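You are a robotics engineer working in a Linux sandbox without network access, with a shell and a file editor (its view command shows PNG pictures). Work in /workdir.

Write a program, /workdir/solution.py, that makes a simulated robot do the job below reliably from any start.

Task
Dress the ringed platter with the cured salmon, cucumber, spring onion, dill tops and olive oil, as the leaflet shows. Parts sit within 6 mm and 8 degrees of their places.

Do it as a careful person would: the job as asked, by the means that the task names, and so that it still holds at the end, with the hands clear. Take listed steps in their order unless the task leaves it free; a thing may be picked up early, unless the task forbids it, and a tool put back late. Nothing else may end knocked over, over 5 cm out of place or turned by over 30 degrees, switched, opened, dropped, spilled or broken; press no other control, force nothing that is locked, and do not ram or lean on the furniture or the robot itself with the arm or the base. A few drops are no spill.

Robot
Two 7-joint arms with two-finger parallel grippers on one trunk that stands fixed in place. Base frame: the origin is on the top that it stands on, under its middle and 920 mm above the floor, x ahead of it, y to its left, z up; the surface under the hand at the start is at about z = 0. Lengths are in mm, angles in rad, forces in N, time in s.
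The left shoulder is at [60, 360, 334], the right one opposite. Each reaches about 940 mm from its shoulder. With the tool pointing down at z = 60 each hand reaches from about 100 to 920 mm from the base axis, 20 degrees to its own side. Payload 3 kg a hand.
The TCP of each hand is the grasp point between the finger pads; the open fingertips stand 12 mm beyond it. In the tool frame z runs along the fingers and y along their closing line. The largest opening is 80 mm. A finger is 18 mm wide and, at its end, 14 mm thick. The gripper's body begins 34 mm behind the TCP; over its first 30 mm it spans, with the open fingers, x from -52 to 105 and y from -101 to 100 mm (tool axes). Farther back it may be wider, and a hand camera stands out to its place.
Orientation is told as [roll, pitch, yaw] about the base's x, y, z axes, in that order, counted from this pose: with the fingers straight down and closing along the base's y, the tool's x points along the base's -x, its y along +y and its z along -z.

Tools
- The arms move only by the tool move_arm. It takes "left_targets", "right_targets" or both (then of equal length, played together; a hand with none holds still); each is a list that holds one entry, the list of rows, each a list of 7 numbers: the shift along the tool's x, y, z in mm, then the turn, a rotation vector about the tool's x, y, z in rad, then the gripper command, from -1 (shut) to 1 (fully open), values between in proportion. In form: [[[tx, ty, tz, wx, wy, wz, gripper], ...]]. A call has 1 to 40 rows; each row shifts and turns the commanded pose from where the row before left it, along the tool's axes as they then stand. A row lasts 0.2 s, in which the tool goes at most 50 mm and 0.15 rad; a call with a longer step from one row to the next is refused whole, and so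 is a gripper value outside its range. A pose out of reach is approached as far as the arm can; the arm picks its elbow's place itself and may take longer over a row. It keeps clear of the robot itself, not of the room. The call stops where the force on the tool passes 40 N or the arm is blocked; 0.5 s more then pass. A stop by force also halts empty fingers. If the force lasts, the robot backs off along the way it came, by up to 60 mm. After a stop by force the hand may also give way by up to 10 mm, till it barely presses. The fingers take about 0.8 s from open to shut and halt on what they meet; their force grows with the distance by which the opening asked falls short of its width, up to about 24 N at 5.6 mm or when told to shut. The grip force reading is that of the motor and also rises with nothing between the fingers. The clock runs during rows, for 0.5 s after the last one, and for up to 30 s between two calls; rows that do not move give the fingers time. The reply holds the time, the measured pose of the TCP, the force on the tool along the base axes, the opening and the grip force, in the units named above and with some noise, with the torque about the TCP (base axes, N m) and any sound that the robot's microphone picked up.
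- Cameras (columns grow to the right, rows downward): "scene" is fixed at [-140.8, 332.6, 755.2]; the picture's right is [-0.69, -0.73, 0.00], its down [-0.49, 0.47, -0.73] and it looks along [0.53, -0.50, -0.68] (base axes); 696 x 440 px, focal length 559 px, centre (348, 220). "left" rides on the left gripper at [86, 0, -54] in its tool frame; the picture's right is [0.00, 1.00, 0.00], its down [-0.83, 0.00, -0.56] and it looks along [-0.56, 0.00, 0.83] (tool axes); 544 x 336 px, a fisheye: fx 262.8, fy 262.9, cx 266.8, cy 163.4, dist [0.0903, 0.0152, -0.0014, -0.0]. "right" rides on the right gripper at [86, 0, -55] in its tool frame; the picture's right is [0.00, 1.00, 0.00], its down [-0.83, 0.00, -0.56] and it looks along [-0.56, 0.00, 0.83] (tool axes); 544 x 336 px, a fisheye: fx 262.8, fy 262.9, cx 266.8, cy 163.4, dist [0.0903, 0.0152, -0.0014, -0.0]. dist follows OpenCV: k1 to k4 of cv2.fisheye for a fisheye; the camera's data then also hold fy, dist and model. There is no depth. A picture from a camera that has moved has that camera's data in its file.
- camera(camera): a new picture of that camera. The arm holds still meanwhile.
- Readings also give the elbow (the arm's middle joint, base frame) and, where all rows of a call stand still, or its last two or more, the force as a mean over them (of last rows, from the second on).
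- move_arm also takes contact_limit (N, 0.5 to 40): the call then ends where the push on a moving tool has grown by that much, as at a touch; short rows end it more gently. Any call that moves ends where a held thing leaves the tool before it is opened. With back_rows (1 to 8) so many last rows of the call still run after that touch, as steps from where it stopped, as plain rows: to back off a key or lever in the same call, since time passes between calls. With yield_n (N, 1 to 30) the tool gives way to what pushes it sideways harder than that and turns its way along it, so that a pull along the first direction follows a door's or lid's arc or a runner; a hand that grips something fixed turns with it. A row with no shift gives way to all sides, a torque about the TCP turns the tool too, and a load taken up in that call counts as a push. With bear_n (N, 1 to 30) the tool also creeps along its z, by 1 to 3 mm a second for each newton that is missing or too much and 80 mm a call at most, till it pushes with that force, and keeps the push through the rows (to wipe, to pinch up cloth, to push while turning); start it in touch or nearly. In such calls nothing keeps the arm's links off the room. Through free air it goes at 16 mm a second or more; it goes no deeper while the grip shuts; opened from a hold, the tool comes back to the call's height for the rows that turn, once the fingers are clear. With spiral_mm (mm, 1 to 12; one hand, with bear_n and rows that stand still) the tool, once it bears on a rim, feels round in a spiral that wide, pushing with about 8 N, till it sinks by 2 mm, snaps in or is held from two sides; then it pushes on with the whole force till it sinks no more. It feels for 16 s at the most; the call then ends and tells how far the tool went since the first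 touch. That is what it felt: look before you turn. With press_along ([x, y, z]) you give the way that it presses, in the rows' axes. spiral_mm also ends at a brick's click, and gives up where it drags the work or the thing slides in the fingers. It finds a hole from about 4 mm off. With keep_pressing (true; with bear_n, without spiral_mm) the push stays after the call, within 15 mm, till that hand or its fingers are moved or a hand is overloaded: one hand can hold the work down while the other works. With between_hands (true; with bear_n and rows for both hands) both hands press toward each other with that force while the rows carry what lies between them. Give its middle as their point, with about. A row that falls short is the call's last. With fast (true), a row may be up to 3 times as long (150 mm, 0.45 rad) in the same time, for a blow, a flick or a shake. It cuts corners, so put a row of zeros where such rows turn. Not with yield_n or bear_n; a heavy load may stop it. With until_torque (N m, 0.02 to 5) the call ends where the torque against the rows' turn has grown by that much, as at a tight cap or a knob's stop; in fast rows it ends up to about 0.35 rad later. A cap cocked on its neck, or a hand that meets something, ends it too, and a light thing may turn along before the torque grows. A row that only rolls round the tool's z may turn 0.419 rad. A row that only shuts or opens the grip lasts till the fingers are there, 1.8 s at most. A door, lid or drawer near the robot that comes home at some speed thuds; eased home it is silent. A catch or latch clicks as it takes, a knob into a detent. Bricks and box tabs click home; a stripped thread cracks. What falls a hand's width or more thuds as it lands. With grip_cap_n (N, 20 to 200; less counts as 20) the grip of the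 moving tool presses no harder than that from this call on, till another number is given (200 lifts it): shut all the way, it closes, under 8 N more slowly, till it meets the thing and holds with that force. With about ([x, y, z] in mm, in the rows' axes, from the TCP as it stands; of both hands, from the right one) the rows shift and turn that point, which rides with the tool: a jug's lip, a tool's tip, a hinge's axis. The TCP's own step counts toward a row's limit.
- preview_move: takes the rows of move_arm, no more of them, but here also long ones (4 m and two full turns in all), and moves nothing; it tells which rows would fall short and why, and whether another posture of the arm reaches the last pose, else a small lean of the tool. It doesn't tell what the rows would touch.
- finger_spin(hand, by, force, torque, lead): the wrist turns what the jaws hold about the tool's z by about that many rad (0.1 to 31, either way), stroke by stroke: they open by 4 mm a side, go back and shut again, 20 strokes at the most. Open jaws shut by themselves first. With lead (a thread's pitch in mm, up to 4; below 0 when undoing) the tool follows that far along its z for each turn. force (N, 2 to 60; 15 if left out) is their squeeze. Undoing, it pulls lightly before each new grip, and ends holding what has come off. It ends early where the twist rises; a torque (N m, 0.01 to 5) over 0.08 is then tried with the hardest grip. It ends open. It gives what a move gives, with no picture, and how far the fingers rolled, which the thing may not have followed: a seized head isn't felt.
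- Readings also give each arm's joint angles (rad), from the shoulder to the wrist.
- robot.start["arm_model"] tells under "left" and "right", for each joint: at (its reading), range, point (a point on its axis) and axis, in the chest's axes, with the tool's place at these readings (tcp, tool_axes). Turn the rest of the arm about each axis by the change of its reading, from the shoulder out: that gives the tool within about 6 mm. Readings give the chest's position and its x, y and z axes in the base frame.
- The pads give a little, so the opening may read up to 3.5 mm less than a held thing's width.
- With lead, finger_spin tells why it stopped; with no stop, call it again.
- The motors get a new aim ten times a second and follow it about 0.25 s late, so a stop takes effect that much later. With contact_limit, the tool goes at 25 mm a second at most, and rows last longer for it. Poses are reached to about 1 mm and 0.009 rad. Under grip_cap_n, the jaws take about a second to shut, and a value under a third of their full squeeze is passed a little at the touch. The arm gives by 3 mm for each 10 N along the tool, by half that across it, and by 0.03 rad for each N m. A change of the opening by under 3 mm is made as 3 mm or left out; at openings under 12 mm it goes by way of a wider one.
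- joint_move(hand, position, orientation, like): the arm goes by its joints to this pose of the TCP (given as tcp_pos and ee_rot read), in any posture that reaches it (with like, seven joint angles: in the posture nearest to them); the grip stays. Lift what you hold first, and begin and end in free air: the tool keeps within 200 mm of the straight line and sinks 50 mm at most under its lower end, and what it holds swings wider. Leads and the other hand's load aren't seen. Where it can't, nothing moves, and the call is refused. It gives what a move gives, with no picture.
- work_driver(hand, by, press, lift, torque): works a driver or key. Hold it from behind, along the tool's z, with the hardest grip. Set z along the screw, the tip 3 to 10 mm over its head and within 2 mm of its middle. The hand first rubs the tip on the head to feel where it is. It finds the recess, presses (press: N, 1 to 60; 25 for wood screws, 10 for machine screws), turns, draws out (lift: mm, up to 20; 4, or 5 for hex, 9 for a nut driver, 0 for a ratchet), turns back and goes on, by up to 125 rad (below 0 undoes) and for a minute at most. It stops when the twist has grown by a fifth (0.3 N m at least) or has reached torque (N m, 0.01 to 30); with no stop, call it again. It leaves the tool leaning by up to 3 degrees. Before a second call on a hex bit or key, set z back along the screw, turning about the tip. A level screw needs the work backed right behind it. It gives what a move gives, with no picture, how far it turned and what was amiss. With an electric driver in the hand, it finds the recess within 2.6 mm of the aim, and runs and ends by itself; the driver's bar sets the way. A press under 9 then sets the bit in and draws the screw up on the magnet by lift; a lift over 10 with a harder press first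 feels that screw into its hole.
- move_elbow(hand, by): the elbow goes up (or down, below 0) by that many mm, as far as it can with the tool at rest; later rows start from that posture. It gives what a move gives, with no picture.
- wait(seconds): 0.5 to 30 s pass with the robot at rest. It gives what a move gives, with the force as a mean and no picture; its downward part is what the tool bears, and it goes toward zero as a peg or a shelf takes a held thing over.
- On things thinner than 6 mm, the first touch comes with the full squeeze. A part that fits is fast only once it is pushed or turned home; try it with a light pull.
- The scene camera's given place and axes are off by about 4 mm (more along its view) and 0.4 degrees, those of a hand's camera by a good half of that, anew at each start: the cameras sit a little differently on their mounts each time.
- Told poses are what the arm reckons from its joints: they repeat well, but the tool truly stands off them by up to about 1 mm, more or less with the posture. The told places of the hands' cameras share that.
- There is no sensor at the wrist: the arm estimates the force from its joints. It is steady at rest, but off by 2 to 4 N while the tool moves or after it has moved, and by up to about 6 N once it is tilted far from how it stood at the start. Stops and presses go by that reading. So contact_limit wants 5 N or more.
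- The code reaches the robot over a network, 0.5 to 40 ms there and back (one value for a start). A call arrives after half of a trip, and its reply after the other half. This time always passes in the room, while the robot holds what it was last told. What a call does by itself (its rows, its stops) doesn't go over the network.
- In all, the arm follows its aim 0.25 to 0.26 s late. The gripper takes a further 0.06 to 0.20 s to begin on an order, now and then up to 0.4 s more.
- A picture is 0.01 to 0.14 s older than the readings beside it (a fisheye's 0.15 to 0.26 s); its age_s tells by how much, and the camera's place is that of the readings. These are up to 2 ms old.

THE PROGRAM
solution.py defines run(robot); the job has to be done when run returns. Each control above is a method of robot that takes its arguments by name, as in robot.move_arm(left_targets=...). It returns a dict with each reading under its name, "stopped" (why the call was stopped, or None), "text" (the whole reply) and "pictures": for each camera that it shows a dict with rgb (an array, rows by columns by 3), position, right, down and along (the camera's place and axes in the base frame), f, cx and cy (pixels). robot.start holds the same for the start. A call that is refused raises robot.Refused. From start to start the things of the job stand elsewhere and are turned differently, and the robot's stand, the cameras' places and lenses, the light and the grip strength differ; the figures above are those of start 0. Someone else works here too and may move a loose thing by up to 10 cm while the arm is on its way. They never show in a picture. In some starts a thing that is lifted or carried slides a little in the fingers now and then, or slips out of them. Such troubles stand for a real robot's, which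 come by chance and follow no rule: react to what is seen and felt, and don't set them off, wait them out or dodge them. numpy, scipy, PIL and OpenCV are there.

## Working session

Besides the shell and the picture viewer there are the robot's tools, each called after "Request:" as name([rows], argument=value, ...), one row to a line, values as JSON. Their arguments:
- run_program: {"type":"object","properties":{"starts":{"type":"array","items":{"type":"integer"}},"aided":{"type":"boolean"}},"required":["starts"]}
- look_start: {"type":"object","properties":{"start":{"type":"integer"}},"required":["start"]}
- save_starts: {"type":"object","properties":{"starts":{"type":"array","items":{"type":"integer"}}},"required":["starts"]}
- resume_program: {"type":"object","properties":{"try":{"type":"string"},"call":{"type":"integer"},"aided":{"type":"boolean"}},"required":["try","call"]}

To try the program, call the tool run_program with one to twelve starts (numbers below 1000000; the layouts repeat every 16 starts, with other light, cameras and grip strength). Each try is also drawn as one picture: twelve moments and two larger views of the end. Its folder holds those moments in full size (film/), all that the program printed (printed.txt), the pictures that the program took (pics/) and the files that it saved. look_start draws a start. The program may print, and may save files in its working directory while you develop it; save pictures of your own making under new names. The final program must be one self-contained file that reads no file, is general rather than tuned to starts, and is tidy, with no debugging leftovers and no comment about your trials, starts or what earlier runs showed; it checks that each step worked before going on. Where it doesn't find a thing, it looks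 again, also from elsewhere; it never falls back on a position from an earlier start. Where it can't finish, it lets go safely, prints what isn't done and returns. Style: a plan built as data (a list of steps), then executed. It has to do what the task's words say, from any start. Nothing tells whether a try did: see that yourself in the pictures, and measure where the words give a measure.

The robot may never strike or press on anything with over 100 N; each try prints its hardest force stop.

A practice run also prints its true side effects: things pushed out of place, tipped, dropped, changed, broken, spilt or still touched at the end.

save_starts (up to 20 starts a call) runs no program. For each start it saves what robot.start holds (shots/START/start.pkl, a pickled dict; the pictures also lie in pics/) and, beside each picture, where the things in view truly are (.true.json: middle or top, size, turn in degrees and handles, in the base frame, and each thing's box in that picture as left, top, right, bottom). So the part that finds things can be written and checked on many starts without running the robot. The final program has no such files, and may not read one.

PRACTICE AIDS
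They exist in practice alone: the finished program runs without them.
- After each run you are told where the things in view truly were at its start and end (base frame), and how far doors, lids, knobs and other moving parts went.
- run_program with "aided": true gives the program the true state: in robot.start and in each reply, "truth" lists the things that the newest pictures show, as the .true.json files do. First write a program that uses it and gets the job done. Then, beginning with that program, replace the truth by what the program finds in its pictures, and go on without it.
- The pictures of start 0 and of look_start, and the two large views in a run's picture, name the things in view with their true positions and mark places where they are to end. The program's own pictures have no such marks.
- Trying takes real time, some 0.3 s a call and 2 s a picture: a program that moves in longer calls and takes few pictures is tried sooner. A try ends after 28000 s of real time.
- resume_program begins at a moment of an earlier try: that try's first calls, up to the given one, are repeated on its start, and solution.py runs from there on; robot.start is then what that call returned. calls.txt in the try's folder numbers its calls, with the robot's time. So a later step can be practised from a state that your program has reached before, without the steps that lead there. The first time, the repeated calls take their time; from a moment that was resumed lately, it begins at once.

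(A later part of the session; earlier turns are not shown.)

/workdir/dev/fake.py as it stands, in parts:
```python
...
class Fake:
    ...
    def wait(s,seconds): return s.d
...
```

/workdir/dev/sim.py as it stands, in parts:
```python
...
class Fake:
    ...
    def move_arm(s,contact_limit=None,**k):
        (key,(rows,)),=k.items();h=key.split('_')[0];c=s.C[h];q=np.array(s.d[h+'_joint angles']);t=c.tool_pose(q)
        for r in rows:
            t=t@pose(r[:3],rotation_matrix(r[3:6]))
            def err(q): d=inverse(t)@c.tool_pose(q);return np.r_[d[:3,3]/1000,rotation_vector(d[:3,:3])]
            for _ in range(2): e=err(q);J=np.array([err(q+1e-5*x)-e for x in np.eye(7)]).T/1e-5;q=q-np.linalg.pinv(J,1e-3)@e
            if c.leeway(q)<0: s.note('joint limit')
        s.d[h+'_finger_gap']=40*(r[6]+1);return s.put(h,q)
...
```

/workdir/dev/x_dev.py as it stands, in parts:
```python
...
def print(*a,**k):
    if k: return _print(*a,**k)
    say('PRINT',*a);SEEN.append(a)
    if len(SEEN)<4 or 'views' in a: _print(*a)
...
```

Request:
resume_program(try="041_start108", call=561)

```text
start 108: the program crashed; ended at 742 s after 4 calls; force stops 0; side effects: bites roll1 is still touched; picture: runs/049_start108/film.png
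truly, at the start (base frame, mm): ringed platter middle [350.0, -120.0, 7.0], turned -90.0 degrees; cucumber cup middle [200.0, 109.0, 21.0], turned -49.0 degrees; salmon roll middle [507.0, -298.0, 15.0], turned 121.0 degrees; dill top middle [516.0, 168.0, 6.0], turned 99.0 degrees; cucumber ribbon curl middle [380.0, 63.0, 14.0], turned -10.0 degrees; spring onion brush middle [462.0, 175.0, 37.0], turned -93.0 degrees; cucumber cup middle [173.0, -143.0, 13.0], turned -145.0 degrees; salmon roll middle [171.0, -268.0, 15.0], turned -4.0 degrees; dill top middle [516.0, -126.0, 6.0], turned 144.0 degrees; cucumber ribbon curl middle [299.0, 79.0, 22.0], turned 3.0 degrees; spring onion brush middle [458.0, 111.0, 37.0], turned -93.0 degrees; cucumber cup middle [287.0, 150.0, 21.0], turned 56.0 degrees; salmon roll middle [412.0, -271.0, 23.0], turned 45.0 degrees; dill top middle [384.0, 148.0, 6.0], turned -38.0 degrees; cucumber ribbon curl middle [189.0, -61.0, 14.0], turned 24.0 degrees; spring onion brush middle [455.0, 47.0, 37.0], turned -93.0 degrees
truly, at the end (base frame, mm): ringed platter middle [350.0, -120.0, 7.0], turned -90.0 degrees; cucumber cup middle [319.0, -61.0, 22.0], turned -66.0 degrees; salmon roll middle [320.0, -61.0, 33.0], turned 149.0 degrees; dill top middle [516.0, 168.0, 6.0], turned 99.0 degrees; cucumber ribbon curl middle [385.0, -62.0, 23.0], turned 29.0 degrees; spring onion brush middle [462.0, 175.0, 37.0], turned -93.0 degrees; cucumber cup middle [421.0, -120.0, 22.0], turned -32.0 degrees; salmon roll middle [170.0, -268.0, 15.0], turned -3.0 degrees; dill top middle [516.0, -126.0, 6.0], turned 144.0 degrees; cucumber ribbon curl middle [385.0, -178.0, 23.0], turned -58.0 degrees; spring onion brush middle [458.0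, 111.0, 37.0], turned -93.0 degrees; cucumber cup middle [315.0, -179.0, 22.0], turned 11.0 degrees; salmon roll middle [423.0, -118.0, 33.0], turned 65.0 degrees; dill top middle [384.0, 148.0, 6.0], turned -38.0 degrees; cucumber ribbon curl middle [282.0, -120.0, 23.0], turned -6.0 degrees; spring onion brush middle [455.0, 47.0, 37.0], turned -93.0 degrees
False
Traceback (most recent call last):
  File "solution.py", line 11, in run
    out.append(f"{r['left_finger_gap']}/{r['left_grip_force']}");time.sleep(.03);r=s()
                  ~^^^^^^^^^^^^^^^^^^^
KeyError: 'left_finger_gap'
```

```bash
cd /workdir; cat > solution.py <<'E'
def run(robot):
    def g(gap,side='left',dz=0,**k):
        return robot.move_arm(**{side+'_targets':[[[0,0,dz,0,0,0,gap/40-1]]]},**k)
    out=[]
    for i in range(40):
        t0=g(37,'right')['time'];r=g(26,'right');out.append('%.1f'%(r['time']-t0)+('' if abs(r['right_finger_gap']-26)<.5 else f"({r['right_finger_gap']})"))
    print('empty',' '.join(out))
    a=25.2
    for back in (4.5,11,4.5,30):
        out=[]
        for i in range(16):
            t0=g(a+back)['time'];r=g(a);w=robot.wait(seconds=.5)
            out.append('%.1f:%.1f/%.0f,%.1f/%.1f'%(r['time']-t0,r['left_finger_gap']-a,r['left_grip_force'],w['left_finger_gap']-a,w['left_grip_force']))
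            if w['left_grip_force']<1.2: a-=.7;out.append('a%.1f'%a)
        print(back,' '.join(out))
    g(40)
E
```

```text
(no output)
```

Request:
resume_program(try="041_start108", call=561)

```text
start 108: the program ran to its end; ended at 1016 s after 273 calls; force stops 0; side effects: bites roll1 broken; picture: runs/050_start108/film.png
truly, at the start (base frame, mm): ringed platter middle [350.0, -120.0, 7.0], turned -90.0 degrees; cucumber cup middle [200.0, 109.0, 21.0], turned -49.0 degrees; salmon roll middle [507.0, -298.0, 15.0], turned 121.0 degrees; dill top middle [516.0, 168.0, 6.0], turned 99.0 degrees; cucumber ribbon curl middle [380.0, 63.0, 14.0], turned -10.0 degrees; spring onion brush middle [462.0, 175.0, 37.0], turned -93.0 degrees; cucumber cup middle [173.0, -143.0, 13.0], turned -145.0 degrees; salmon roll middle [171.0, -268.0, 15.0], turned -4.0 degrees; dill top middle [516.0, -126.0, 6.0], turned 144.0 degrees; cucumber ribbon curl middle [299.0, 79.0, 22.0], turned 3.0 degrees; spring onion brush middle [458.0, 111.0, 37.0], turned -93.0 degrees; cucumber cup middle [287.0, 150.0, 21.0], turned 56.0 degrees; salmon roll middle [412.0, -271.0, 23.0], turned 45.0 degrees; dill top middle [384.0, 148.0, 6.0], turned -38.0 degrees; cucumber ribbon curl middle [189.0, -61.0, 14.0], turned 24.0 degrees; spring onion brush middle [455.0, 47.0, 37.0], turned -93.0 degrees
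truly, at the end (base frame, mm): ringed platter middle [350.0, -120.0, 7.0], turned -90.0 degrees; cucumber cup middle [319.0, -61.0, 22.0], turned -66.0 degrees; salmon roll middle [320.0, -61.0, 33.0], turned 149.0 degrees; dill top middle [516.0, 168.0, 6.0], turned 99.0 degrees; cucumber ribbon curl middle [385.0, -62.0, 23.0], turned 29.0 degrees; spring onion brush middle [462.0, 175.0, 37.0], turned -93.0 degrees; cucumber cup middle [421.0, -120.0, 22.0], turned -32.0 degrees; salmon roll middle [170.0, -268.0, 15.0], turned 0.0 degrees; dill top middle [516.0, -126.0, 6.0], turned 144.0 degrees; cucumber ribbon curl middle [385.0, -178.0, 23.0], turned -58.0 degrees; spring onion brush middle [458.0, 111.0, 37.0], turned -93.0 degrees; cucumber cup middle [315.0, -179.0, 22.0], turned 11.0 degrees; salmon roll middle [423.0, -118.0, 33.0], turned 65.0 degrees; dill top middle [384.0, 148.0, 6.0], turned -38.0 degrees; cucumber ribbon curl middle [282.0, -120.0, 23.0], turned -6.0 degrees; spring onion brush middle [455.0, 47.0, 37.0], turned -93.0 degrees
empty 0.9 0.9 0.9 0.9 0.9 0.9 0.9 1.1 0.9 1.0 0.9 0.9 0.9 1.0 0.9 0.9 0.9 1.0 0.9 0.9 0.9 0.9 0.9 0.9 0.9 0.9 0.9 0.9 0.9 0.9 1.0 0.9 0.9 0.9 1.0 0.9 0.9 0.9 0.9 0.9
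4.5 1.2:0.9/2,0.9/1.9 0.9:0.5/2,0.5/1.7 0.9:0.5/3,0.5/2.0 1.4:-3.8/15,0.2/0.6 a24.5 0.9:0.5/2,0.5/1.0 a23.8 1.0:0.8/2,-3.5/14.9 0.9:0.0/1,0.0/1.0 a23.1 0.9:0.3/2,0.3/1.6 0.9:-0.1/7,0.3/0.7 a22.4 0.9:0.6/2,0.6/1.7 0.9:0.6/2,0.2/2.3 1.2:0.2/1,0.6/1.4 0.9:0.2/2,0.2/2.1 1.5:0.6/2,0.6/1.4 0.9:0.6/2,0.2/2.2 0.9:0.2/6,0.2/2.3
11 1.3:0.2/2,0.2/1.5 0.9:-0.6/14,0.6/1.6 1.0:0.2/1,0.2/1.8 1.4:-2.9/16,0.6/1.6 0.9:0.2/1,0.2/0.7 a21.7 1.0:0.5/2,0.5/1.8 0.9:0.5/2,0.5/2.9 0.9:0.5/8,0.1/0.3 a21.0 0.9:0.8/2,0.4/2.1 0.9:0.4/2,0.4/2.2 1.4:-2.7/17,0.4/6.8 0.9:0.4/2,0.4/1.4 1.5:0.4/1,0.4/1.6 0.9:0.1/3,-0.3/2.8 0.9:0.4/2,0.4/1.2 1.3:0.1/1,0.4/2.2
4.5 0.9:-0.3/14,0.8/1.7 1.0:0.4/2,0.4/1.4 1.3:0.4/2,0.4/1.8 0.9:0.4/8,0.4/1.9 1.4:9.8/0,0.4/1.5 0.9:0.4/2,0.4/1.5 1.5:0.1/0,0.4/2.0 1.4:0.4/1,0.4/1.7 0.9:0.4/8,0.4/1.9 1.5:0.4/1,0.4/1.9 0.9:0.4/2,0.4/2.2 1.7:-3.1/16,0.4/1.4 0.9:0.8/1,0.4/0.7 a20.3 1.5:0.8/10,0.8/2.4 0.9:0.8/2,0.4/2.1 1.4:-2.4/17,0.8/2.2
30 0.9:0.8/2,0.4/1.9 1.7:1.5/3,0.8/2.0 1.2:0.8/2,0.8/1.6 1.1:0.4/2,0.4/1.8 1.7:1.1/2,0.8/1.9 1.1:0.8/2,0.4/1.1 a19.6 1.1:1.1/2,1.1/2.1 1.1:1.1/3,1.1/2.4 1.1:1.1/2,1.1/2.4 1.1:1.1/3,1.1/1.9 1.1:1.1/3,0.7/2.2 1.1:1.1/3,0.7/2.4 1.1:1.1/3,0.7/2.5 1.2:1.1/3,0.7/2.5 0.9:1.1/3,0.7/2.6 1.1:1.1/3,0.7/2.2
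```

```bash
cd /workdir; grep -n "opening" dev/src/70_grasp.py | cut -c1-140; cat > solution.py <<'E'
def run(robot):
    def g(*gaps,dz=0,**k):
        return robot.move_arm(left_targets=[[[0,0,dz,0,0,0,x/40-1] for x in gaps]],**k)
    a=25.0
    for back,n in ((45,25),(30,25),(24,25),(20,25),(17,25),(14,25),(30,25)):
        out=[]
        for i in range(n):
            t0=g(a+back)['time'];r=g(a);w=robot.wait(seconds=.5);d=r['time']-t0
            odd=max(r['left_grip_force'],w['left_grip_force'])>4.5 or min(r['left_finger_gap'],w['left_finger_gap'])<a-.3 or d>1.35
            out.append('%.1f:%.1f/%.0f,%.1f/%.1f'%(d,r['left_finger_gap']-a,r['left_grip_force'],w['left_finger_gap']-a,w['left_grip_force']) if odd else '%.0f'%w['left_grip_force'])
            if w['left_grip_force']<1.0: a-=.7;out.append('a%.1f'%a)
        print(back,'>',' '.join(out))
    g(40)
E
```

```text
7:# Tool poses in a part's frame with their costs, how to close on it, and the opening that passes it.
8:Holds = namedtuple("Holds", "frames costs pinch opening")
80:def clearance_costs(arm, tools, opening, but):
83:    lowest = carried(tools, finger_points(opening))[..., 2].min(-1)
87:        fingers, body = arm.hand_gaps(tools[fits], opening, but)
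93:def find_approach(arm, tools, costs, opening, load_of, but, start=None):
114:                        and np.isfinite(clearance_costs(arm, passing, opening, but)).all()):
195:def find_delivery(arm, posture, load, opening, goal, but=()):
200:    costs = np.tile(costs, 4) + drops + clearance_costs(arm, tools, opening, but)
201:    return find_approach(arm, tools, costs, opening, lambda tool: load, but, posture)
225:    totals, opening = np.full(costs.shape, np.inf), holds.opening
231:            taking = clearance_costs(arm, tools[k, tried], opening, [part])
234:                giving = end_costs + clearance_costs(arm, ends, opening, [part])
236:        approach = find_approach(arm, tools.reshape(-1, 4, 4), totals.ravel(), opening, load_of,
240:        elif find_delivery(arm, approach.posture, load_of(approach.tool), opening, goal, [part]):
```

Request:
resume_program(try="041_start108", call=561)

```text
start 108: the program ran to its end; ended at 1289 s after 526 calls; force stops 0; side effects: bites roll1 broken; picture: runs/051_start108/film.png
truly, at the start (base frame, mm): ringed platter middle [350.0, -120.0, 7.0], turned -90.0 degrees; cucumber cup middle [200.0, 109.0, 21.0], turned -49.0 degrees; salmon roll middle [507.0, -298.0, 15.0], turned 121.0 degrees; dill top middle [516.0, 168.0, 6.0], turned 99.0 degrees; cucumber ribbon curl middle [380.0, 63.0, 14.0], turned -10.0 degrees; spring onion brush middle [462.0, 175.0, 37.0], turned -93.0 degrees; cucumber cup middle [173.0, -143.0, 13.0], turned -145.0 degrees; salmon roll middle [171.0, -268.0, 15.0], turned -4.0 degrees; dill top middle [516.0, -126.0, 6.0], turned 144.0 degrees; cucumber ribbon curl middle [299.0, 79.0, 22.0], turned 3.0 degrees; spring onion brush middle [458.0,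 111.0, 37.0], turned -93.0 degrees; cucumber cup middle [287.0, 150.0, 21.0], turned 56.0 degrees; salmon roll middle [412.0, -271.0, 23.0], turned 45.0 degrees; dill top middle [384.0, 148.0, 6.0], turned -38.0 degrees; cucumber ribbon curl middle [189.0, -61.0, 14.0], turned 24.0 degrees; spring onion brush middle [455.0, 47.0, 37.0], turned -93.0 degrees
truly, at the end (base frame, mm): ringed platter middle [350.0, -120.0, 7.0], turned -90.0 degrees; cucumber cup middle [319.0, -61.0, 22.0], turned -66.0 degrees; salmon roll middle [320.0, -61.0, 33.0], turned 149.0 degrees; dill top middle [516.0, 168.0, 6.0], turned 99.0 degrees; cucumber ribbon curl middle [385.0, -62.0, 23.0], turned 29.0 degrees; spring onion brush middle [462.0, 175.0, 37.0], turned -93.0 degrees; cucumber cup middle [421.0, -120.0, 22.0], turned -32.0 degrees; salmon roll middle [168.0, -270.0, 15.0], turned 0.0 degrees; dill top middle [516.0, -126.0, 6.0], turned 144.0 degrees; cucumber ribbon curl middle [385.0, -178.0, 23.0], turned -58.0 degrees; spring onion brush middle [458.0, 111.0, 37.0], turned -93.0 degrees; cucumber cup middle [315.0, -179.0, 22.0], turned 11.0 degrees; salmon roll middle [423.0, -118.0, 33.0], turned 65.0 degrees; dill top middle [384.0, 148.0, 6.0], turned -38.0 degrees; cucumber ribbon curl middle [282.0, -120.0, 23.0], turned -6.0 degrees; spring onion brush middle [455.0, 47.0, 37.0], turned -93.0 degrees
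45 > 2 2 2 2 2 1.7:0.7/2,1.1/2.2 2 3 2 1 1.8:0.7/1,0.7/2.2 2 2 2 3 2 2 1.3:0.0/6,0.4/1.8 1.9:-3.2/16,0.4/1.2 1.3:-3.9/14,0.4/0.1 a24.3 1.1:-2.9/16,0.3/0.7 a23.6 1.7:-0.2/0,0.2/0.6 a22.9 2 0 a22.2 2
30 > 2 1.7:0.4/2,-0.0/0.1 a21.5 2 2 1.4:-0.1/1,0.3/1.8 1.6:-0.1/6,0.3/0.3 a20.8 2 2 2 2 2 2 2 1.6:2.6/1,0.6/2.7 2 2 2 2 2 1.5:0.3/2,0.6/0.8 a20.1 2 2 2 3 2
24 > 3 2 2 2 2 3 3 2 2 2 2 2 3 3 3 3 2 2 3 2 2 2 3 2 3
20 > 3 2 3 2 2 2 3 2 2 2 2 2 2 3 2 2 3 2 2 2 3 2 3 2 2
17 > 2 2 2 2 2 2 2 3 2 2 2 2 3 2 3 2 2 2 3 2 3 3 2 3 3
14 > 2 2 2 2 2 2 2 2 3 2 3 2 3 2 2 2 2 3 3 2 2 2 3 2 2
30 > 3 2 3 3 2 2 2 3 2 2 3 3 3 3 3 2 2 3 3 2 2 2 2 2 2
```

```bash
cd /workdir; cat > solution.py <<'E'
def run(robot):
    def g(*gaps,dz=0,**k):
        return robot.move_arm(left_targets=[[[0,0,dz,0,0,0,x/40-1] for x in gaps]],**k)
    for cap,a,n in ((200,23,12),(20,23,40),(200,23,40)):
        out=[];g(40,grip_cap_n=cap)
        for i in range(n):
            t0=g(40)['time'];r=g(a);w=robot.wait(seconds=1.5);d=r['time']-t0
            odd=max(r['left_grip_force'],w['left_grip_force'])>7 or min(r['left_finger_gap'],w['left_finger_gap'])<a-.3 or d>1.35 or i==0
            out.append('%.1f:%.1f/%.0f,%.1f/%.1f'%(d,r['left_finger_gap']-a,r['left_grip_force'],w['left_finger_gap']-a,w['left_grip_force']) if odd else '%.0f'%w['left_grip_force'])
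        print(cap,'>',' '.join(out))
    g(40)
E
```

```text
(no output)
```

Request:
resume_program(try="041_start108", call=561)

```text
start 108: the program ran to its end; ended at 1117 s after 280 calls; force stops 0; side effects: none; picture: runs/052_start108/film.png
truly, at the start (base frame, mm): ringed platter middle [350.0, -120.0, 7.0], turned -90.0 degrees; cucumber cup middle [200.0, 109.0, 21.0], turned -49.0 degrees; salmon roll middle [507.0, -298.0, 15.0], turned 121.0 degrees; dill top middle [516.0, 168.0, 6.0], turned 99.0 degrees; cucumber ribbon curl middle [380.0, 63.0, 14.0], turned -10.0 degrees; spring onion brush middle [462.0, 175.0, 37.0], turned -93.0 degrees; cucumber cup middle [173.0, -143.0, 13.0], turned -145.0 degrees; salmon roll middle [171.0, -268.0, 15.0], turned -4.0 degrees; dill top middle [516.0, -126.0, 6.0], turned 144.0 degrees; cucumber ribbon curl middle [299.0, 79.0, 22.0], turned 3.0 degrees; spring onion brush middle [458.0, 111.0, 37.0], turned -93.0 degrees; cucumber cup middle [287.0, 150.0, 21.0], turned 56.0 degrees; salmon roll middle [412.0, -271.0, 23.0], turned 45.0 degrees; dill top middle [384.0, 148.0, 6.0], turned -38.0 degrees; cucumber ribbon curl middle [189.0, -61.0, 14.0], turned 24.0 degrees; spring onion brush middle [455.0, 47.0, 37.0], turned -93.0 degrees
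truly, at the end (base frame, mm): ringed platter middle [350.0, -120.0, 7.0], turned -90.0 degrees; cucumber cup middle [319.0, -61.0, 22.0], turned -66.0 degrees; salmon roll middle [320.0, -61.0, 33.0], turned 149.0 degrees; dill top middle [516.0, 168.0, 6.0], turned 99.0 degrees; cucumber ribbon curl middle [385.0, -62.0, 23.0], turned 29.0 degrees; spring onion brush middle [462.0, 175.0, 37.0], turned -93.0 degrees; cucumber cup middle [421.0, -120.0, 22.0], turned -32.0 degrees; salmon roll middle [167.0, -270.0, 15.0], turned 0.0 degrees; dill top middle [516.0, -126.0, 6.0], turned 144.0 degrees; cucumber ribbon curl middle [385.0, -178.0, 23.0], turned -58.0 degrees; spring onion brush middle [458.0, 111.0, 37.0], turned -93.0 degrees; cucumber cup middle [315.0, -179.0, 22.0], turned 11.0 degrees; salmon roll middle [423.0, -118.0, 33.0], turned 65.0 degrees; dill top middle [384.0, 148.0, 6.0], turned -38.0 degrees; cucumber ribbon curl middle [282.0, -120.0, 23.0], turned -6.0 degrees; spring onion brush middle [455.0, 47.0, 37.0], turned -93.0 degrees
200 > 1.1:2.0/4,1.6/3.3 4 3 4 4 5 4 3 4 3 5 3
20 > 1.1:1.2/4,1.2/4.0 5 4 4 4 4 4 3 4 4 1.4:1.2/4,1.2/4.6 4 4 1.4:1.2/4,1.2/4.1 4 5 4 4 4 4 5 4 5 4 4 4 4 5 4 4 4 5 1.5:1.2/5,1.2/4.3 4 3 1.6:1.2/4,1.2/4.1 4 4 5 4
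200 > 1.2:1.6/3,1.6/2.9 4 4 3 4 4 3 4 4 4 4 4 3 4 4 4 4 4 3 4 3 4 4 4 4 4 4 4 4 3 5 4 3 4 4 3 4 4 3 4
```

```bash
cd /workdir/dev; python3 - <<'E'
import glob,re
for f in sorted(glob.glob('../runs/041_*/dev.txt')+glob.glob('../runs/037_*/dev.txt')):
    on=False;out=[]
    for l in open(f):
        if ' == ' in l:
            on='dill' in l
            if on: out.append('|')
        m=re.search(r'squeeze ask (\S+) gap (\S+) F (\S+)',l)
        if on and m and float(m[3])>7: out.append('/'.join(m.groups()))
        m=re.search(r'TRIAL .* (\d+)/(\d+) push',l)
        if m and int(m[2])>9: out.append(f'<{m[1]}/{m[2]}>')
    print(f.split('/')[2],' '.join(out)[:330])
E
sed -n 1,80p src/70_grasp.py
```

```text
037_start100 | 29.5/28.1/20.7 | 25.0/24.3/22.0 25.1/25.4/9.5 29.6/28.3/20.7 30.1/28.3/20.0 | 31.8/30.4/21.1 32.3/30.4/20.3 31.8/30.3/20.8 32.3/30.4/20.3 31.7/31.2/21.6 31.6/30.2/20.9 32.1/30.2/19.2 31.4/31.2/22.8 31.5/31.5/23.0 | 33.5/30.9/18.3 29.8/28.1/19.7 29.3/27.9/20.5 29.8/28.2/20.2 29.2/27.9/20.8 29.7/27.9/20.8 29.2/27.9/21.2 29.7/27.
037_start102 | | 28.6/26.2/24.4 29.1/26.2/21.8 |
037_start103 | | |
037_start105 | | | |
037_start107 | | |
037_start108 | 28.9/29.6/8.5 | 29.1/28.1/20.6 29.6/28.1/19.3 28.7/29.2/8.4 |
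037_start109 | 25.6/23.8/23.7 25.0/23.8/25.4 25.5/23.8/23.4 25.0/23.8/25.4 25.5/23.8/24.1 25.0/23.8/25.4 25.5/25.0/26.8 29.5/28.1/24.6 30.0/28.5/23.9 29.3/28.1/24.2 29.8/28.1/23.0 29.3/27.7/24.5 29.8/28.1/23.8 29.8/28.1/23.8 29.3/27.7/23.7 28.7/27.3/24.8 29.2/27.3/23.7 | 29.3/27.7/24.6 29.8/27.7/23.8 | 29.7/27.7/22.7 29.3/27.7/25.1
037_start110 | | 29.0/29.4/9.2 | | 28.9/29.4/9.1 | | 30.7/31.1/9.1
037_start111 | |
037_start96 | 25.4/26.0/10.7 29.2/27.8/23.7 29.7/27.8/22.6 | 29.2/27.8/24.1 29.7/28.0/23.1 | 30.0/28.0/22.1 29.1/27.5/23.8
037_start98 | | | 30.4/27.7/29.7
037_start99 | | |
041_start102 | 26.1/23.6/24.5 25.6/24.3/25.9 28.9/27.4/27.7 29.4/27.4/25.3 28.5/27.4/27.5 29.0/27.4/26.3 | 30.1/28.1/24.5 | | | | | | | | | |
041_start107 | 26.1/24.6/29.6 29.2/27.3/29.4 | | | 23.8/23.5/7.3 23.8/21.8/29.2 17.9/16.2/29.6
041_start108 | 28.7/29.2/8.0 | 28.9/29.6/8.6 28.7/29.6/8.8 | 28.9/28.1/21.1
041_start111 | 29.1/29.6/8.3 | 29.1/29.6/7.8 | 29.3/28.5/19.4 29.2/28.5/19.7
041_start113 | 28.7/27.3/25.5 29.2/27.3/24.6 24.6/27.3/13.8 25.1/27.7/12.9 25.6/27.7/9.4 <28/10> <27/23> | 29.1/28.1/24.8 29.6/27.7/23.8 29.8/27.7/23.4 29.1/29.2/10.5 | 29.1/27.7/25.7 29.6/27.7/23.6 29.8/27.7/22.1 29.2/28.1/24.1 29.8/28.5/24.0 <28/24> 29.1/28.9/21.8 29.0/27.7/25.7 29.5/27.7/24.0
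041_start115 | 28.5/27.3/25.9 29.0/27.3/25.5 28.3/28.5/11.2 | <27/26> 29.4/27.3/24.0 28.2/28.5/10.6 | <27/25> | 29.1/27.3/24.9 28.7/27.3/25.6 29.2/27.3/23.8 28.2/26.9/25.7 28.8/26.9/24.6 <26/26> | 29.1/28.9/27.2 | | | |
041_start117 | | |
041_start120 | | 29.6/27.8/25.2 30.1/28.1/24.4 30.1/28.1/24.7 30.1/28.1/24.6 | 29.6/27.8/24.9 29.6/27.8/25.5
041_start122 | 30.4/28.1/25.2 30.4/28.1/23.0 30.4/28.1/22.8 | 28.9/29.2/10.6 <27/26> |
041_start129 | | 29.1/27.9/17.7 29.6/27.9/16.9 29.6/28.6/17.7 29.2/28.6/18.3 29.4/29.2/19.5 29.9/28.8/18.4 30.4/28.3/16.1 29.4/29.4/19.8 28.9/27.9/18.2 29.2/28.1/18.2 29.7/28.1/17.2 29.1/27.9/18.0 29.6/28.1/16.9 30.1/28.1/15.9 28.9/27.9/18.3 29.0/27.7/18.0 29.5/27.9/17.3 28.9/29.2/7.8 | | 30.3/29.0/17.4 29.6/29.0/18.4 30.1/28.3/16.9 | 29.6/2
041_start98 | | | 25.6/23.1/30.9 24.9/22.6/32.0 24.1/22.0/32.4 |
041_start99 | | 29.6/27.3/26.9 29.6/27.6/26.6 29.6/27.6/26.6 | 29.8/27.6/26.6 29.8/27.6/26.8
# ---------------------------------------------------------------- choosing a grasp

FINGER_MARGIN, HAND_MARGIN = 1.0, 4.0

# A tool pose, the posture at the free point above it, and the way from that pose to that point.
Approach = namedtuple("Approach", "tool posture way cost")
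# Tool poses in a part's frame with their costs, how to close on it, and the opening that passes it.
Holds = namedtuple("Holds", "frames costs pinch opening")
# How a hand takes a part, and for which goal.
Grasp = namedtuple("Grasp", "arm approach holds goal cost")


def side_holds(kind, span, pinch, spare, pitches, offsets):
    """Holds that close across a part's axis, between the two heights of `span`."""
    low, high = span
    pitch, height, offset = (grid.ravel() for grid in np.meshgrid(
        np.array(pitches) * DEG, np.arange(high + 6, low + 4, -2.7), offsets))
    frames = pose(np.c_[offset, 0 * offset, height], attitude(0, pitch))
    x, _, z = np.moveaxis(carried(inverse(frames), UP * np.arange(low, high + 1)[:, None]), -1, 0)
    contact = ((np.abs(x) < 8) & (z > -7.5) & (z < 10)).sum(-1)
    costs = 3 * ramp(contact, 15, 0) + np.abs(offset) / 5
    if kind.slender:
        costs += np.abs(height - (low + high) / 2) / 6
    hand = beads(HAND_CAPSULES)
    room = Part(kind, np.zeros(3), UP).distance(carried(frames, hand[:, :3])) - hand[:, 3]
    keep = (contact >= 6) & (room.min(-1) > 5)
    return Holds(frames[keep], costs[keep], pinch, pinch.width + spare)


def seating_holds(kind):
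    """Holds that leave a part's lower end free and in sight."""
    if kind.slender:
        return side_holds(kind, kind.handle, kind.pinch, 14.0, range(-54, 19, 6), range(-4, 5, 2))
    return side_holds(kind, kind.handle, kind.pinch, 10.0, range(-60, 61, 6), range(-8, 9, 4))


def handle_holds(kind):
    return side_holds(kind, kind.handle, kind.pinch, 10.0, range(-90, 91, 6), range(-8, 9, 4))


def head_holds(part):
    """Holds that close level on the bushy head of a lying part, also askew to its stem."""
    kind = part.kind
    middle = pose(np.mean(kind.handle) * UP - UP)
    options = [(side * part.tilt, skew * DEG, lean * DEG, short) for side in (-1, 1)
               for skew in np.r_[-54:-19:8, 0, 22:55:8] for lean in range(-48, 49, 8)
               for short in (0, 2, 4, 6)]
    frames = [middle @ pose(rotation=attitude(0, pitch) @ DOWNWARD @ attitude(skew, lean))
              @ pose(-short * UP) for pitch, skew, lean, short in options]
    costs = [2 * skew ** 2 + 3 * skew ** 8 + (short / 4) ** 2 for _, skew, _, short in options]
    pinch = kind.pinch._replace(width=kind.pinch.width + 2)
    return Holds(np.array(frames), np.array(costs), pinch, pinch.width + 5)


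def stem_holds(kind):
    """Holds on the bare stem of a slender part."""
    height, radius = kind.outline[-1]
    return side_holds(kind, (height - 22, height), Pinch(2 * radius, 0.6, 1.2), 7.0,
                      np.r_[-114:-41:12, 42:115:12], np.r_[-9.5:-3:1.5, 0, 3.5:10:1.5])


def end_holds(kind):
    """Holds that close on the two ends of a round part."""
    axes = np.array([[0, 1, 0], [0, 0, 1], [1, 0, 0.0]]).T
    shifts = np.array([(-short, aside, kind.height / 2 - 0.5)
                       for short in range(0, 13, 3) for aside in range(-9, 10, 3)])
    frames = np.concatenate([pose(shifts, axes), pose(shifts, axes @ turn(UP, np.pi))])
    pinch = kind.pinch._replace(width=kind.height + 1)
    return Holds(frames, 2 + norm(frames[:, :2, 3]) / 7, pinch, kind.height + 10.0)


def centred(load):
    """A part in the tool frame, as the closing fingers have pushed it between them."""
    height = np.clip((4 * UP - load.foot) @ load.axis, 0, load.kind.height)
    if abs(load.axis[1]) > 0.9:
        height = load.kind.height / 2
    return replace(load, foot=load.foot - load.at(height) * [0, 1, 0])


def clearance_costs(arm, tools, opening, but):
```

```bash
cd /workdir/dev; sed -n 80,271p src/70_grasp.py; sed -n 1,32p src/20_chain.py; grep -n -A8 "def column_distance" src/30_scene.py
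```

```text
def clearance_costs(arm, tools, opening, but):
    """A cost for the narrowness round each tool pose; infinite where the hand does not fit."""
    costs = np.full(len(tools), np.inf)
    lowest = carried(tools, finger_points(opening))[..., 2].min(-1)
    fits = np.flatnonzero(lowest > FINGER_MARGIN)
    fits = fits[arm.column_gap(tools[fits]) > BODY_MARGIN - 3]
    if len(fits):
        fingers, body = arm.hand_gaps(tools[fits], opening, but)
        costs[fits] = np.where((fingers > FINGER_MARGIN) & (body > HAND_MARGIN),
                               1.2 * ramp(fingers, 4, 1) + 0.8 * ramp(body, 16, 4), np.inf)
    return costs


def find_approach(arm, tools, costs, opening, load_of, but, start=None):
    """The cheapest of the tool poses that the arm can reach in a straight move, or None.

    If the arm is to bring the load along, `start` is the posture that it comes from.
    """
    for q, index in arm.ranked_postures(tools, costs, EASY_POSTURE if start is None else start):
        free = (arm.body_gap(q, arm.other.parked) > BODY_MARGIN) & (arm.link_gap(q) > 8)
        if start is not None:
            room = spill_room(arm.chain.tool_pose(np.linspace(start, q, 5)), load_of(tools[0]))
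            free &= room.min(0) > np.minimum(room[0], 0) - 1
        for posture, k in list(zip(q[free], index[free]))[::4]:
            tool, load = tools[k], load_of(tools[k])
            rise = unit(UP - tool[2, 1] * tool[:3, 1])
            for way in [rise] + [-tool[:3, 2]] * int(arm.column_gap(tool) < 80):
                lengths = np.arange(55, 140, 10)
                room = arm.travel_room(shifted(tool, way * lengths[:, None]), load, but)
                way = way * lengths[np.argmax(room > 0)]
                (track,), (good,) = arm.chain.follow(posture[None], way, 5)
                passing = shifted(tool, way * np.array([0.1, 0.25, 0.5, 0.75])[:, None])
                if (good and room.max() > 0
                        and arm.body_gap(track, arm.other.parked).min() > BODY_MARGIN
                        and np.isfinite(clearance_costs(arm, passing, opening, but)).all()):
                    strain = 3 * max(0.35 - arm.chain.leeway(track).min(), 0)
                    return Approach(tool, track[-1], way, costs[k] + strain)
    return None


@dataclass
class Seat:
    """A goal: the part stands upright with its foot at a point, so deep in what receives it."""
    foot: np.ndarray
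    depth: float
    facing: np.ndarray = None  # where its heavy side should be
    cost = 0.0

    def tools(self, arm, load, count=36):
        """Tool poses that bring the load there, and the cost of each.

        Those are cheap in which the two hands' cameras can look at it across each other.
        """
        upright = swing(DOWNWARD @ load.axis, UP) @ DOWNWARD
        rotations = turn(UP, np.arange(count) * 2 * np.pi / count) @ upright
        tools = pose(self.foot - rotations @ load.foot, rotations)
        watched_from = unit((arm.other.chain.shoulder - self.foot) * [1, 1, 0])
        crossing = np.abs(rotations[:, :, 1] @ watched_from)
        in_the_way = ramp(-rotations[:, :, 2] @ watched_from, 0.1, 0.6)
        costs = lean_costs(tools) + 1.5 * ramp(crossing, 0.85, 0.3) + 3 * in_the_way
        if self.facing is not None:
            costs += 8 * ramp(rotations @ load.belly @ self.facing, 0.75, -1)
        return tools, costs


@dataclass
class Stopover:
    """A goal: the part stands or lies on a free spot, from where it is easier to take."""
    spots: np.ndarray
    standing: bool
    cost = 5.0

    def tools(self, arm, load, count=12):
        kind = load.kind
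        leans = np.arange(-42, 43, 3) * DEG
        tilts = angle_between(attitude(0, leans) @ load.axis, UP)
        resting = 0 if self.standing else (78 if kind is DILL else 90) * DEG
        fall = np.abs(tilts - resting)
        costs = np.where(fall < 22 * DEG, (fall / (12 * DEG)) ** 2 + (leans / 0.7) ** 2, np.inf)
        best = np.argsort(costs)[:4]
        rotations = attitude(np.arange(count)[:, None] * 2 * np.pi / count, leans[best])
        corners = np.vstack([circle(radius, height, 16)
                             for height, radius in kind.outline + kind.crown])
        corners = carried(pose(rotation=rotations) @ load.frame, corners)
        under = (rotations @ load.middle) * [1, 1, 0] + (corners[..., 2:].min(-2) - 0.7) * UP
        spots = self.spots[:count // 4]
        tools = pose(spots[:, None, None] - under, rotations)
        behind = carried(tools, load.at(180)[None])[..., 0, :] * [1, 1, 0] + 150 * UP
        room = np.minimum(arm.scene.leaflet_distance(behind), (behind - arm.chain.shoulder)[..., 0])
        costs = costs[best] + 0.3 * np.arange(len(spots))[:, None, None] + 3 * ramp(room, 170, 80)
        return tools.reshape(-1, 4, 4), costs.ravel()


def free_spots(arm, part):
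    """Level spots with room all round that are handy for the arm, the best first."""
    scene = arm.scene
    cells = map_points(0)[::3, ::3].reshape(-1, 3)
    cells[:, 2] = scene.support(cells)
    level = np.maximum(-map_lookup(scene.boards, cells), map_lookup(scene.bare, cells) - 10)
    room = [scene.rack_distance(cells), scene.leaflet_distance(cells)]
    room += [norm(cells[:, :2] - middle) - radius + 15 for middle, radius, _ in scene.discs()]
    room += [other.distance(cells + 15 * UP) for other in scene.parts if other is not part]
    room = np.min(room, 0)
    reach = norm((cells - arm.chain.shoulder)[:, :2])
    need = part.kind.height / 2 + 12
    score = np.minimum(room, 100) + np.minimum(level, need + 15) - np.abs(reach - 430) / 6
    score[(level < need) | (room < need + 12) | (reach < 270)] = -np.inf
    score[(cells[:, 0] < arm.chain.shoulder[0] + 130) | ~scene.in_work_area(cells, 90)] = -np.inf
    spots = []
    while len(spots) < 3 and np.isfinite(score.max()):
        spots.append(cells[score.argmax()])
        score[norm(cells - spots[-1]) < 70] = -np.inf
    return np.reshape(spots, (-1, 3))


def find_delivery(arm, posture, load, opening, goal, but=()):
    """How the arm brings a load from that posture to the goal, or None."""
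    tools, costs = goal.tools(arm, load)
    drops = np.repeat([0.5, 2.5, 4.5, 7], len(tools))
    tools = shifted(np.tile(tools, (4, 1, 1)), drops[:, None] * UP)
    costs = np.tile(costs, 4) + drops + clearance_costs(arm, tools, opening, but)
    return find_approach(arm, tools, costs, opening, lambda tool: load, but, posture)


def lean_costs(tools):
    return (angle_between(tools[..., :3, 2], -UP) / (45 * DEG)) ** 2


def find_grasp(arm, part, holds, goal):
    """How the arm takes the part so that it can bring it to the goal, or None."""
    level = unit(np.cross(UP, part.axis + [1e-6, 0, 0]))
    frame = pose(part.foot, np.c_[np.cross(level, part.axis), level, part.axis])
    spins = np.r_[-60:61:5, 120:241:5] if part.tilt > 60 * DEG else np.arange(0, 360, 15)
    tools = frame @ pose(rotation=turn(UP, spins * DEG)) @ holds.frames[:, None]
    costs = holds.costs[:, None] + lean_costs(tools) + 4 * np.abs(tools[..., 2, 1])
    if part.kind is DILL and part.tilt < 60 * DEG:
        costs += 2 * (tools[..., :3, 1] @ part.belly) ** 2
    costs[angle_between(tools[..., :3, 2], -UP) > 66 * DEG] = np.inf
    for tool in arm.shunned:
        if norm(tool[:3, 3] - part.middle) < part.kind.height:
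            costs += 3 * ramp(np.abs(tools[..., :3, :3] - tool[:3, :3]).max((-1, -2)), 0.5, 0.1)

    def load_of(tool):
        return part.moved(inverse(tool))

    totals, opening = np.full(costs.shape, np.inf), holds.opening
    waiting = [k for k in np.argsort(costs.min(1)) if np.isfinite(costs[k].min())]
    for _ in range(8):
        while waiting and costs[waiting[0]].min() < totals.min() + 1:
            k = waiting.pop(0)
            tried = np.isfinite(costs[k])
            taking = clearance_costs(arm, tools[k, tried], opening, [part])
            if np.isfinite(taking).any():
                ends, end_costs = goal.tools(arm, load_of(tools[k, 0]), 12)
                giving = end_costs + clearance_costs(arm, ends, opening, [part])
                totals[k, tried] = costs[k, tried] + taking + giving.min(initial=np.inf)
        approach = find_approach(arm, tools.reshape(-1, 4, 4), totals.ravel(), opening, load_of,
                                 [part])
        if approach is None:
            totals[:] = np.inf
        elif find_delivery(arm, approach.posture, load_of(approach.tool), opening, goal, [part]):
            return Grasp(arm, approach, holds, goal, approach.cost + goal.cost)
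        else:
            axes = inverse(tools[:, 0])[:, :3, :3] @ part.axis
            totals[angle_between(axes, load_of(approach.tool).axis) < 8 * DEG] = np.inf
    return None


def plan_grasp(arms, part, seat):
    """The best way to take the part: straight to its seat, or else by way of a free spot."""
    kind, best = part.kind, None
    any_side = handle_holds(kind)
    options = [(seating_holds(kind), None)]
    if kind is DILL:
        options += [(head_holds(part), False), (stem_holds(kind), False)]
    elif kind is ONION:
        options += [(any_side, False), (end_holds(kind), False)]
    else:
        options += [(any_side, True)]
        options += [(any_side, False), (end_holds(kind), False)] * int(part.tilt > 45 * DEG)
    for holds, standing in options:
        for arm in arms:
            if best is None or best.cost > (3 if standing is None else Stopover.cost + 1):
                goal = seat if standing is None else Stopover(free_spots(arm, part), standing)
                grasp = find_grasp(arm, part, holds, goal)
                if grasp and (best is None or grasp.cost + 0.5 < best.cost):
                    best = grasp
        if best and best.goal is not seat or best and standing:
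            break
    if best is None:
        raise Setback(f"no hand can take the {kind.name} where it is")
    return best
# ---------------------------------------------------------------- the robot's body

STRETCHED = np.array([0, 0, 0, 0, 0, np.pi, 0])

# Capsules of each link of the right arm, stretched upward, measured from its shoulder.
LINK_CAPSULES = [
    [((0, 0, -334), (0, 0, -260), 72), ((-95, 40, -334), (-95, -40, -334), 60),
     ((-45, 38, -300), (-45, -38, -300), 55)],
    [((0, 0, -220), (0, 0, -150), 58), ((0, 0, -150), (0, -70, 0), 57),
     ((0, -82, 0), (0, 0, 0), 58)],
    [((0, 0, 0), (0, 82, 0), 58), ((0, 70, 0), (0, 0, 150), 57)],
    [((0, 0, 190), (0, 0, 245), 57), ((0, 0, 245), (82, 60, 316), 56)],
    [((82, 0, 316), (82, -62, 316), 55), ((82, -60, 316), (0, 0, 395), 55)],
    [((0, 0, 400), (0, 0, 480), 57), ((0, 30, 510), (0, 85, 600), 38),
     ((0, 85, 600), (0, 90, 680), 38), ((0, 80, 700), (0, 0, 700), 50)],
    [((0, 0, 700), (88, 0, 700), 48), ((88, 0, 738), (88, 0, 670), 46)],
    [((88, 0, 660), (88, 0, 620), 45)],
]
# Capsules of the right hand in its tool frame: body, wrist handle, camera, bracket, cable.
HAND_CAPSULES = [
    ((0, -78, -56), (0, 78, -56), 26), ((0, -78, -84), (0, 78, -84), 28),
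    ((0, -25, -122), (0, -62, -122), 27), ((90, -6, -61), (90, 6, -61), 22),
    ((30, 0, -104), (76, 0, -72), 16), ((-37, 0, -50), (-37, 0, -100), 16),
]
# Sections of a finger: z in the tool frame, half its width, its thickness.
FINGER_SECTIONS = [(12, 9, 14), (5, 9, 15), (-3, 9, 16), (-11, 10, 22), (-20, 10, 27),
                   (-30, 10, 28)]
FINGER = np.array([(x * half, y * thick, z) for z, half, thick in FINGER_SECTIONS
                   for x in (-1, 0, 1) for y in (0, 0.5, 1)])
MAST = beads([((-85, 0, 0), (-95, 0, 1000), 48), ((-60, 0, 120), (40, 0, 120), 52),
              ((0, 0, 0), (0, 0, 60), 60)])

155:    def column_distance(self, points):
156-        """Distance of each point from the columns that carry the robot's shoulders."""
157-        across = np.min([norm(points[..., :2] - column) for column in self.columns], 0)
158-        z = points[..., 2]
159-        return prism_distance(across - np.interp(z, (90, 150), (72, 58)), z - 390)
160-
161-    def may_hold_part(self, points):
162-        return self.in_work_area(points) & (self.leaflet_distance(points) > 8)
163-
```

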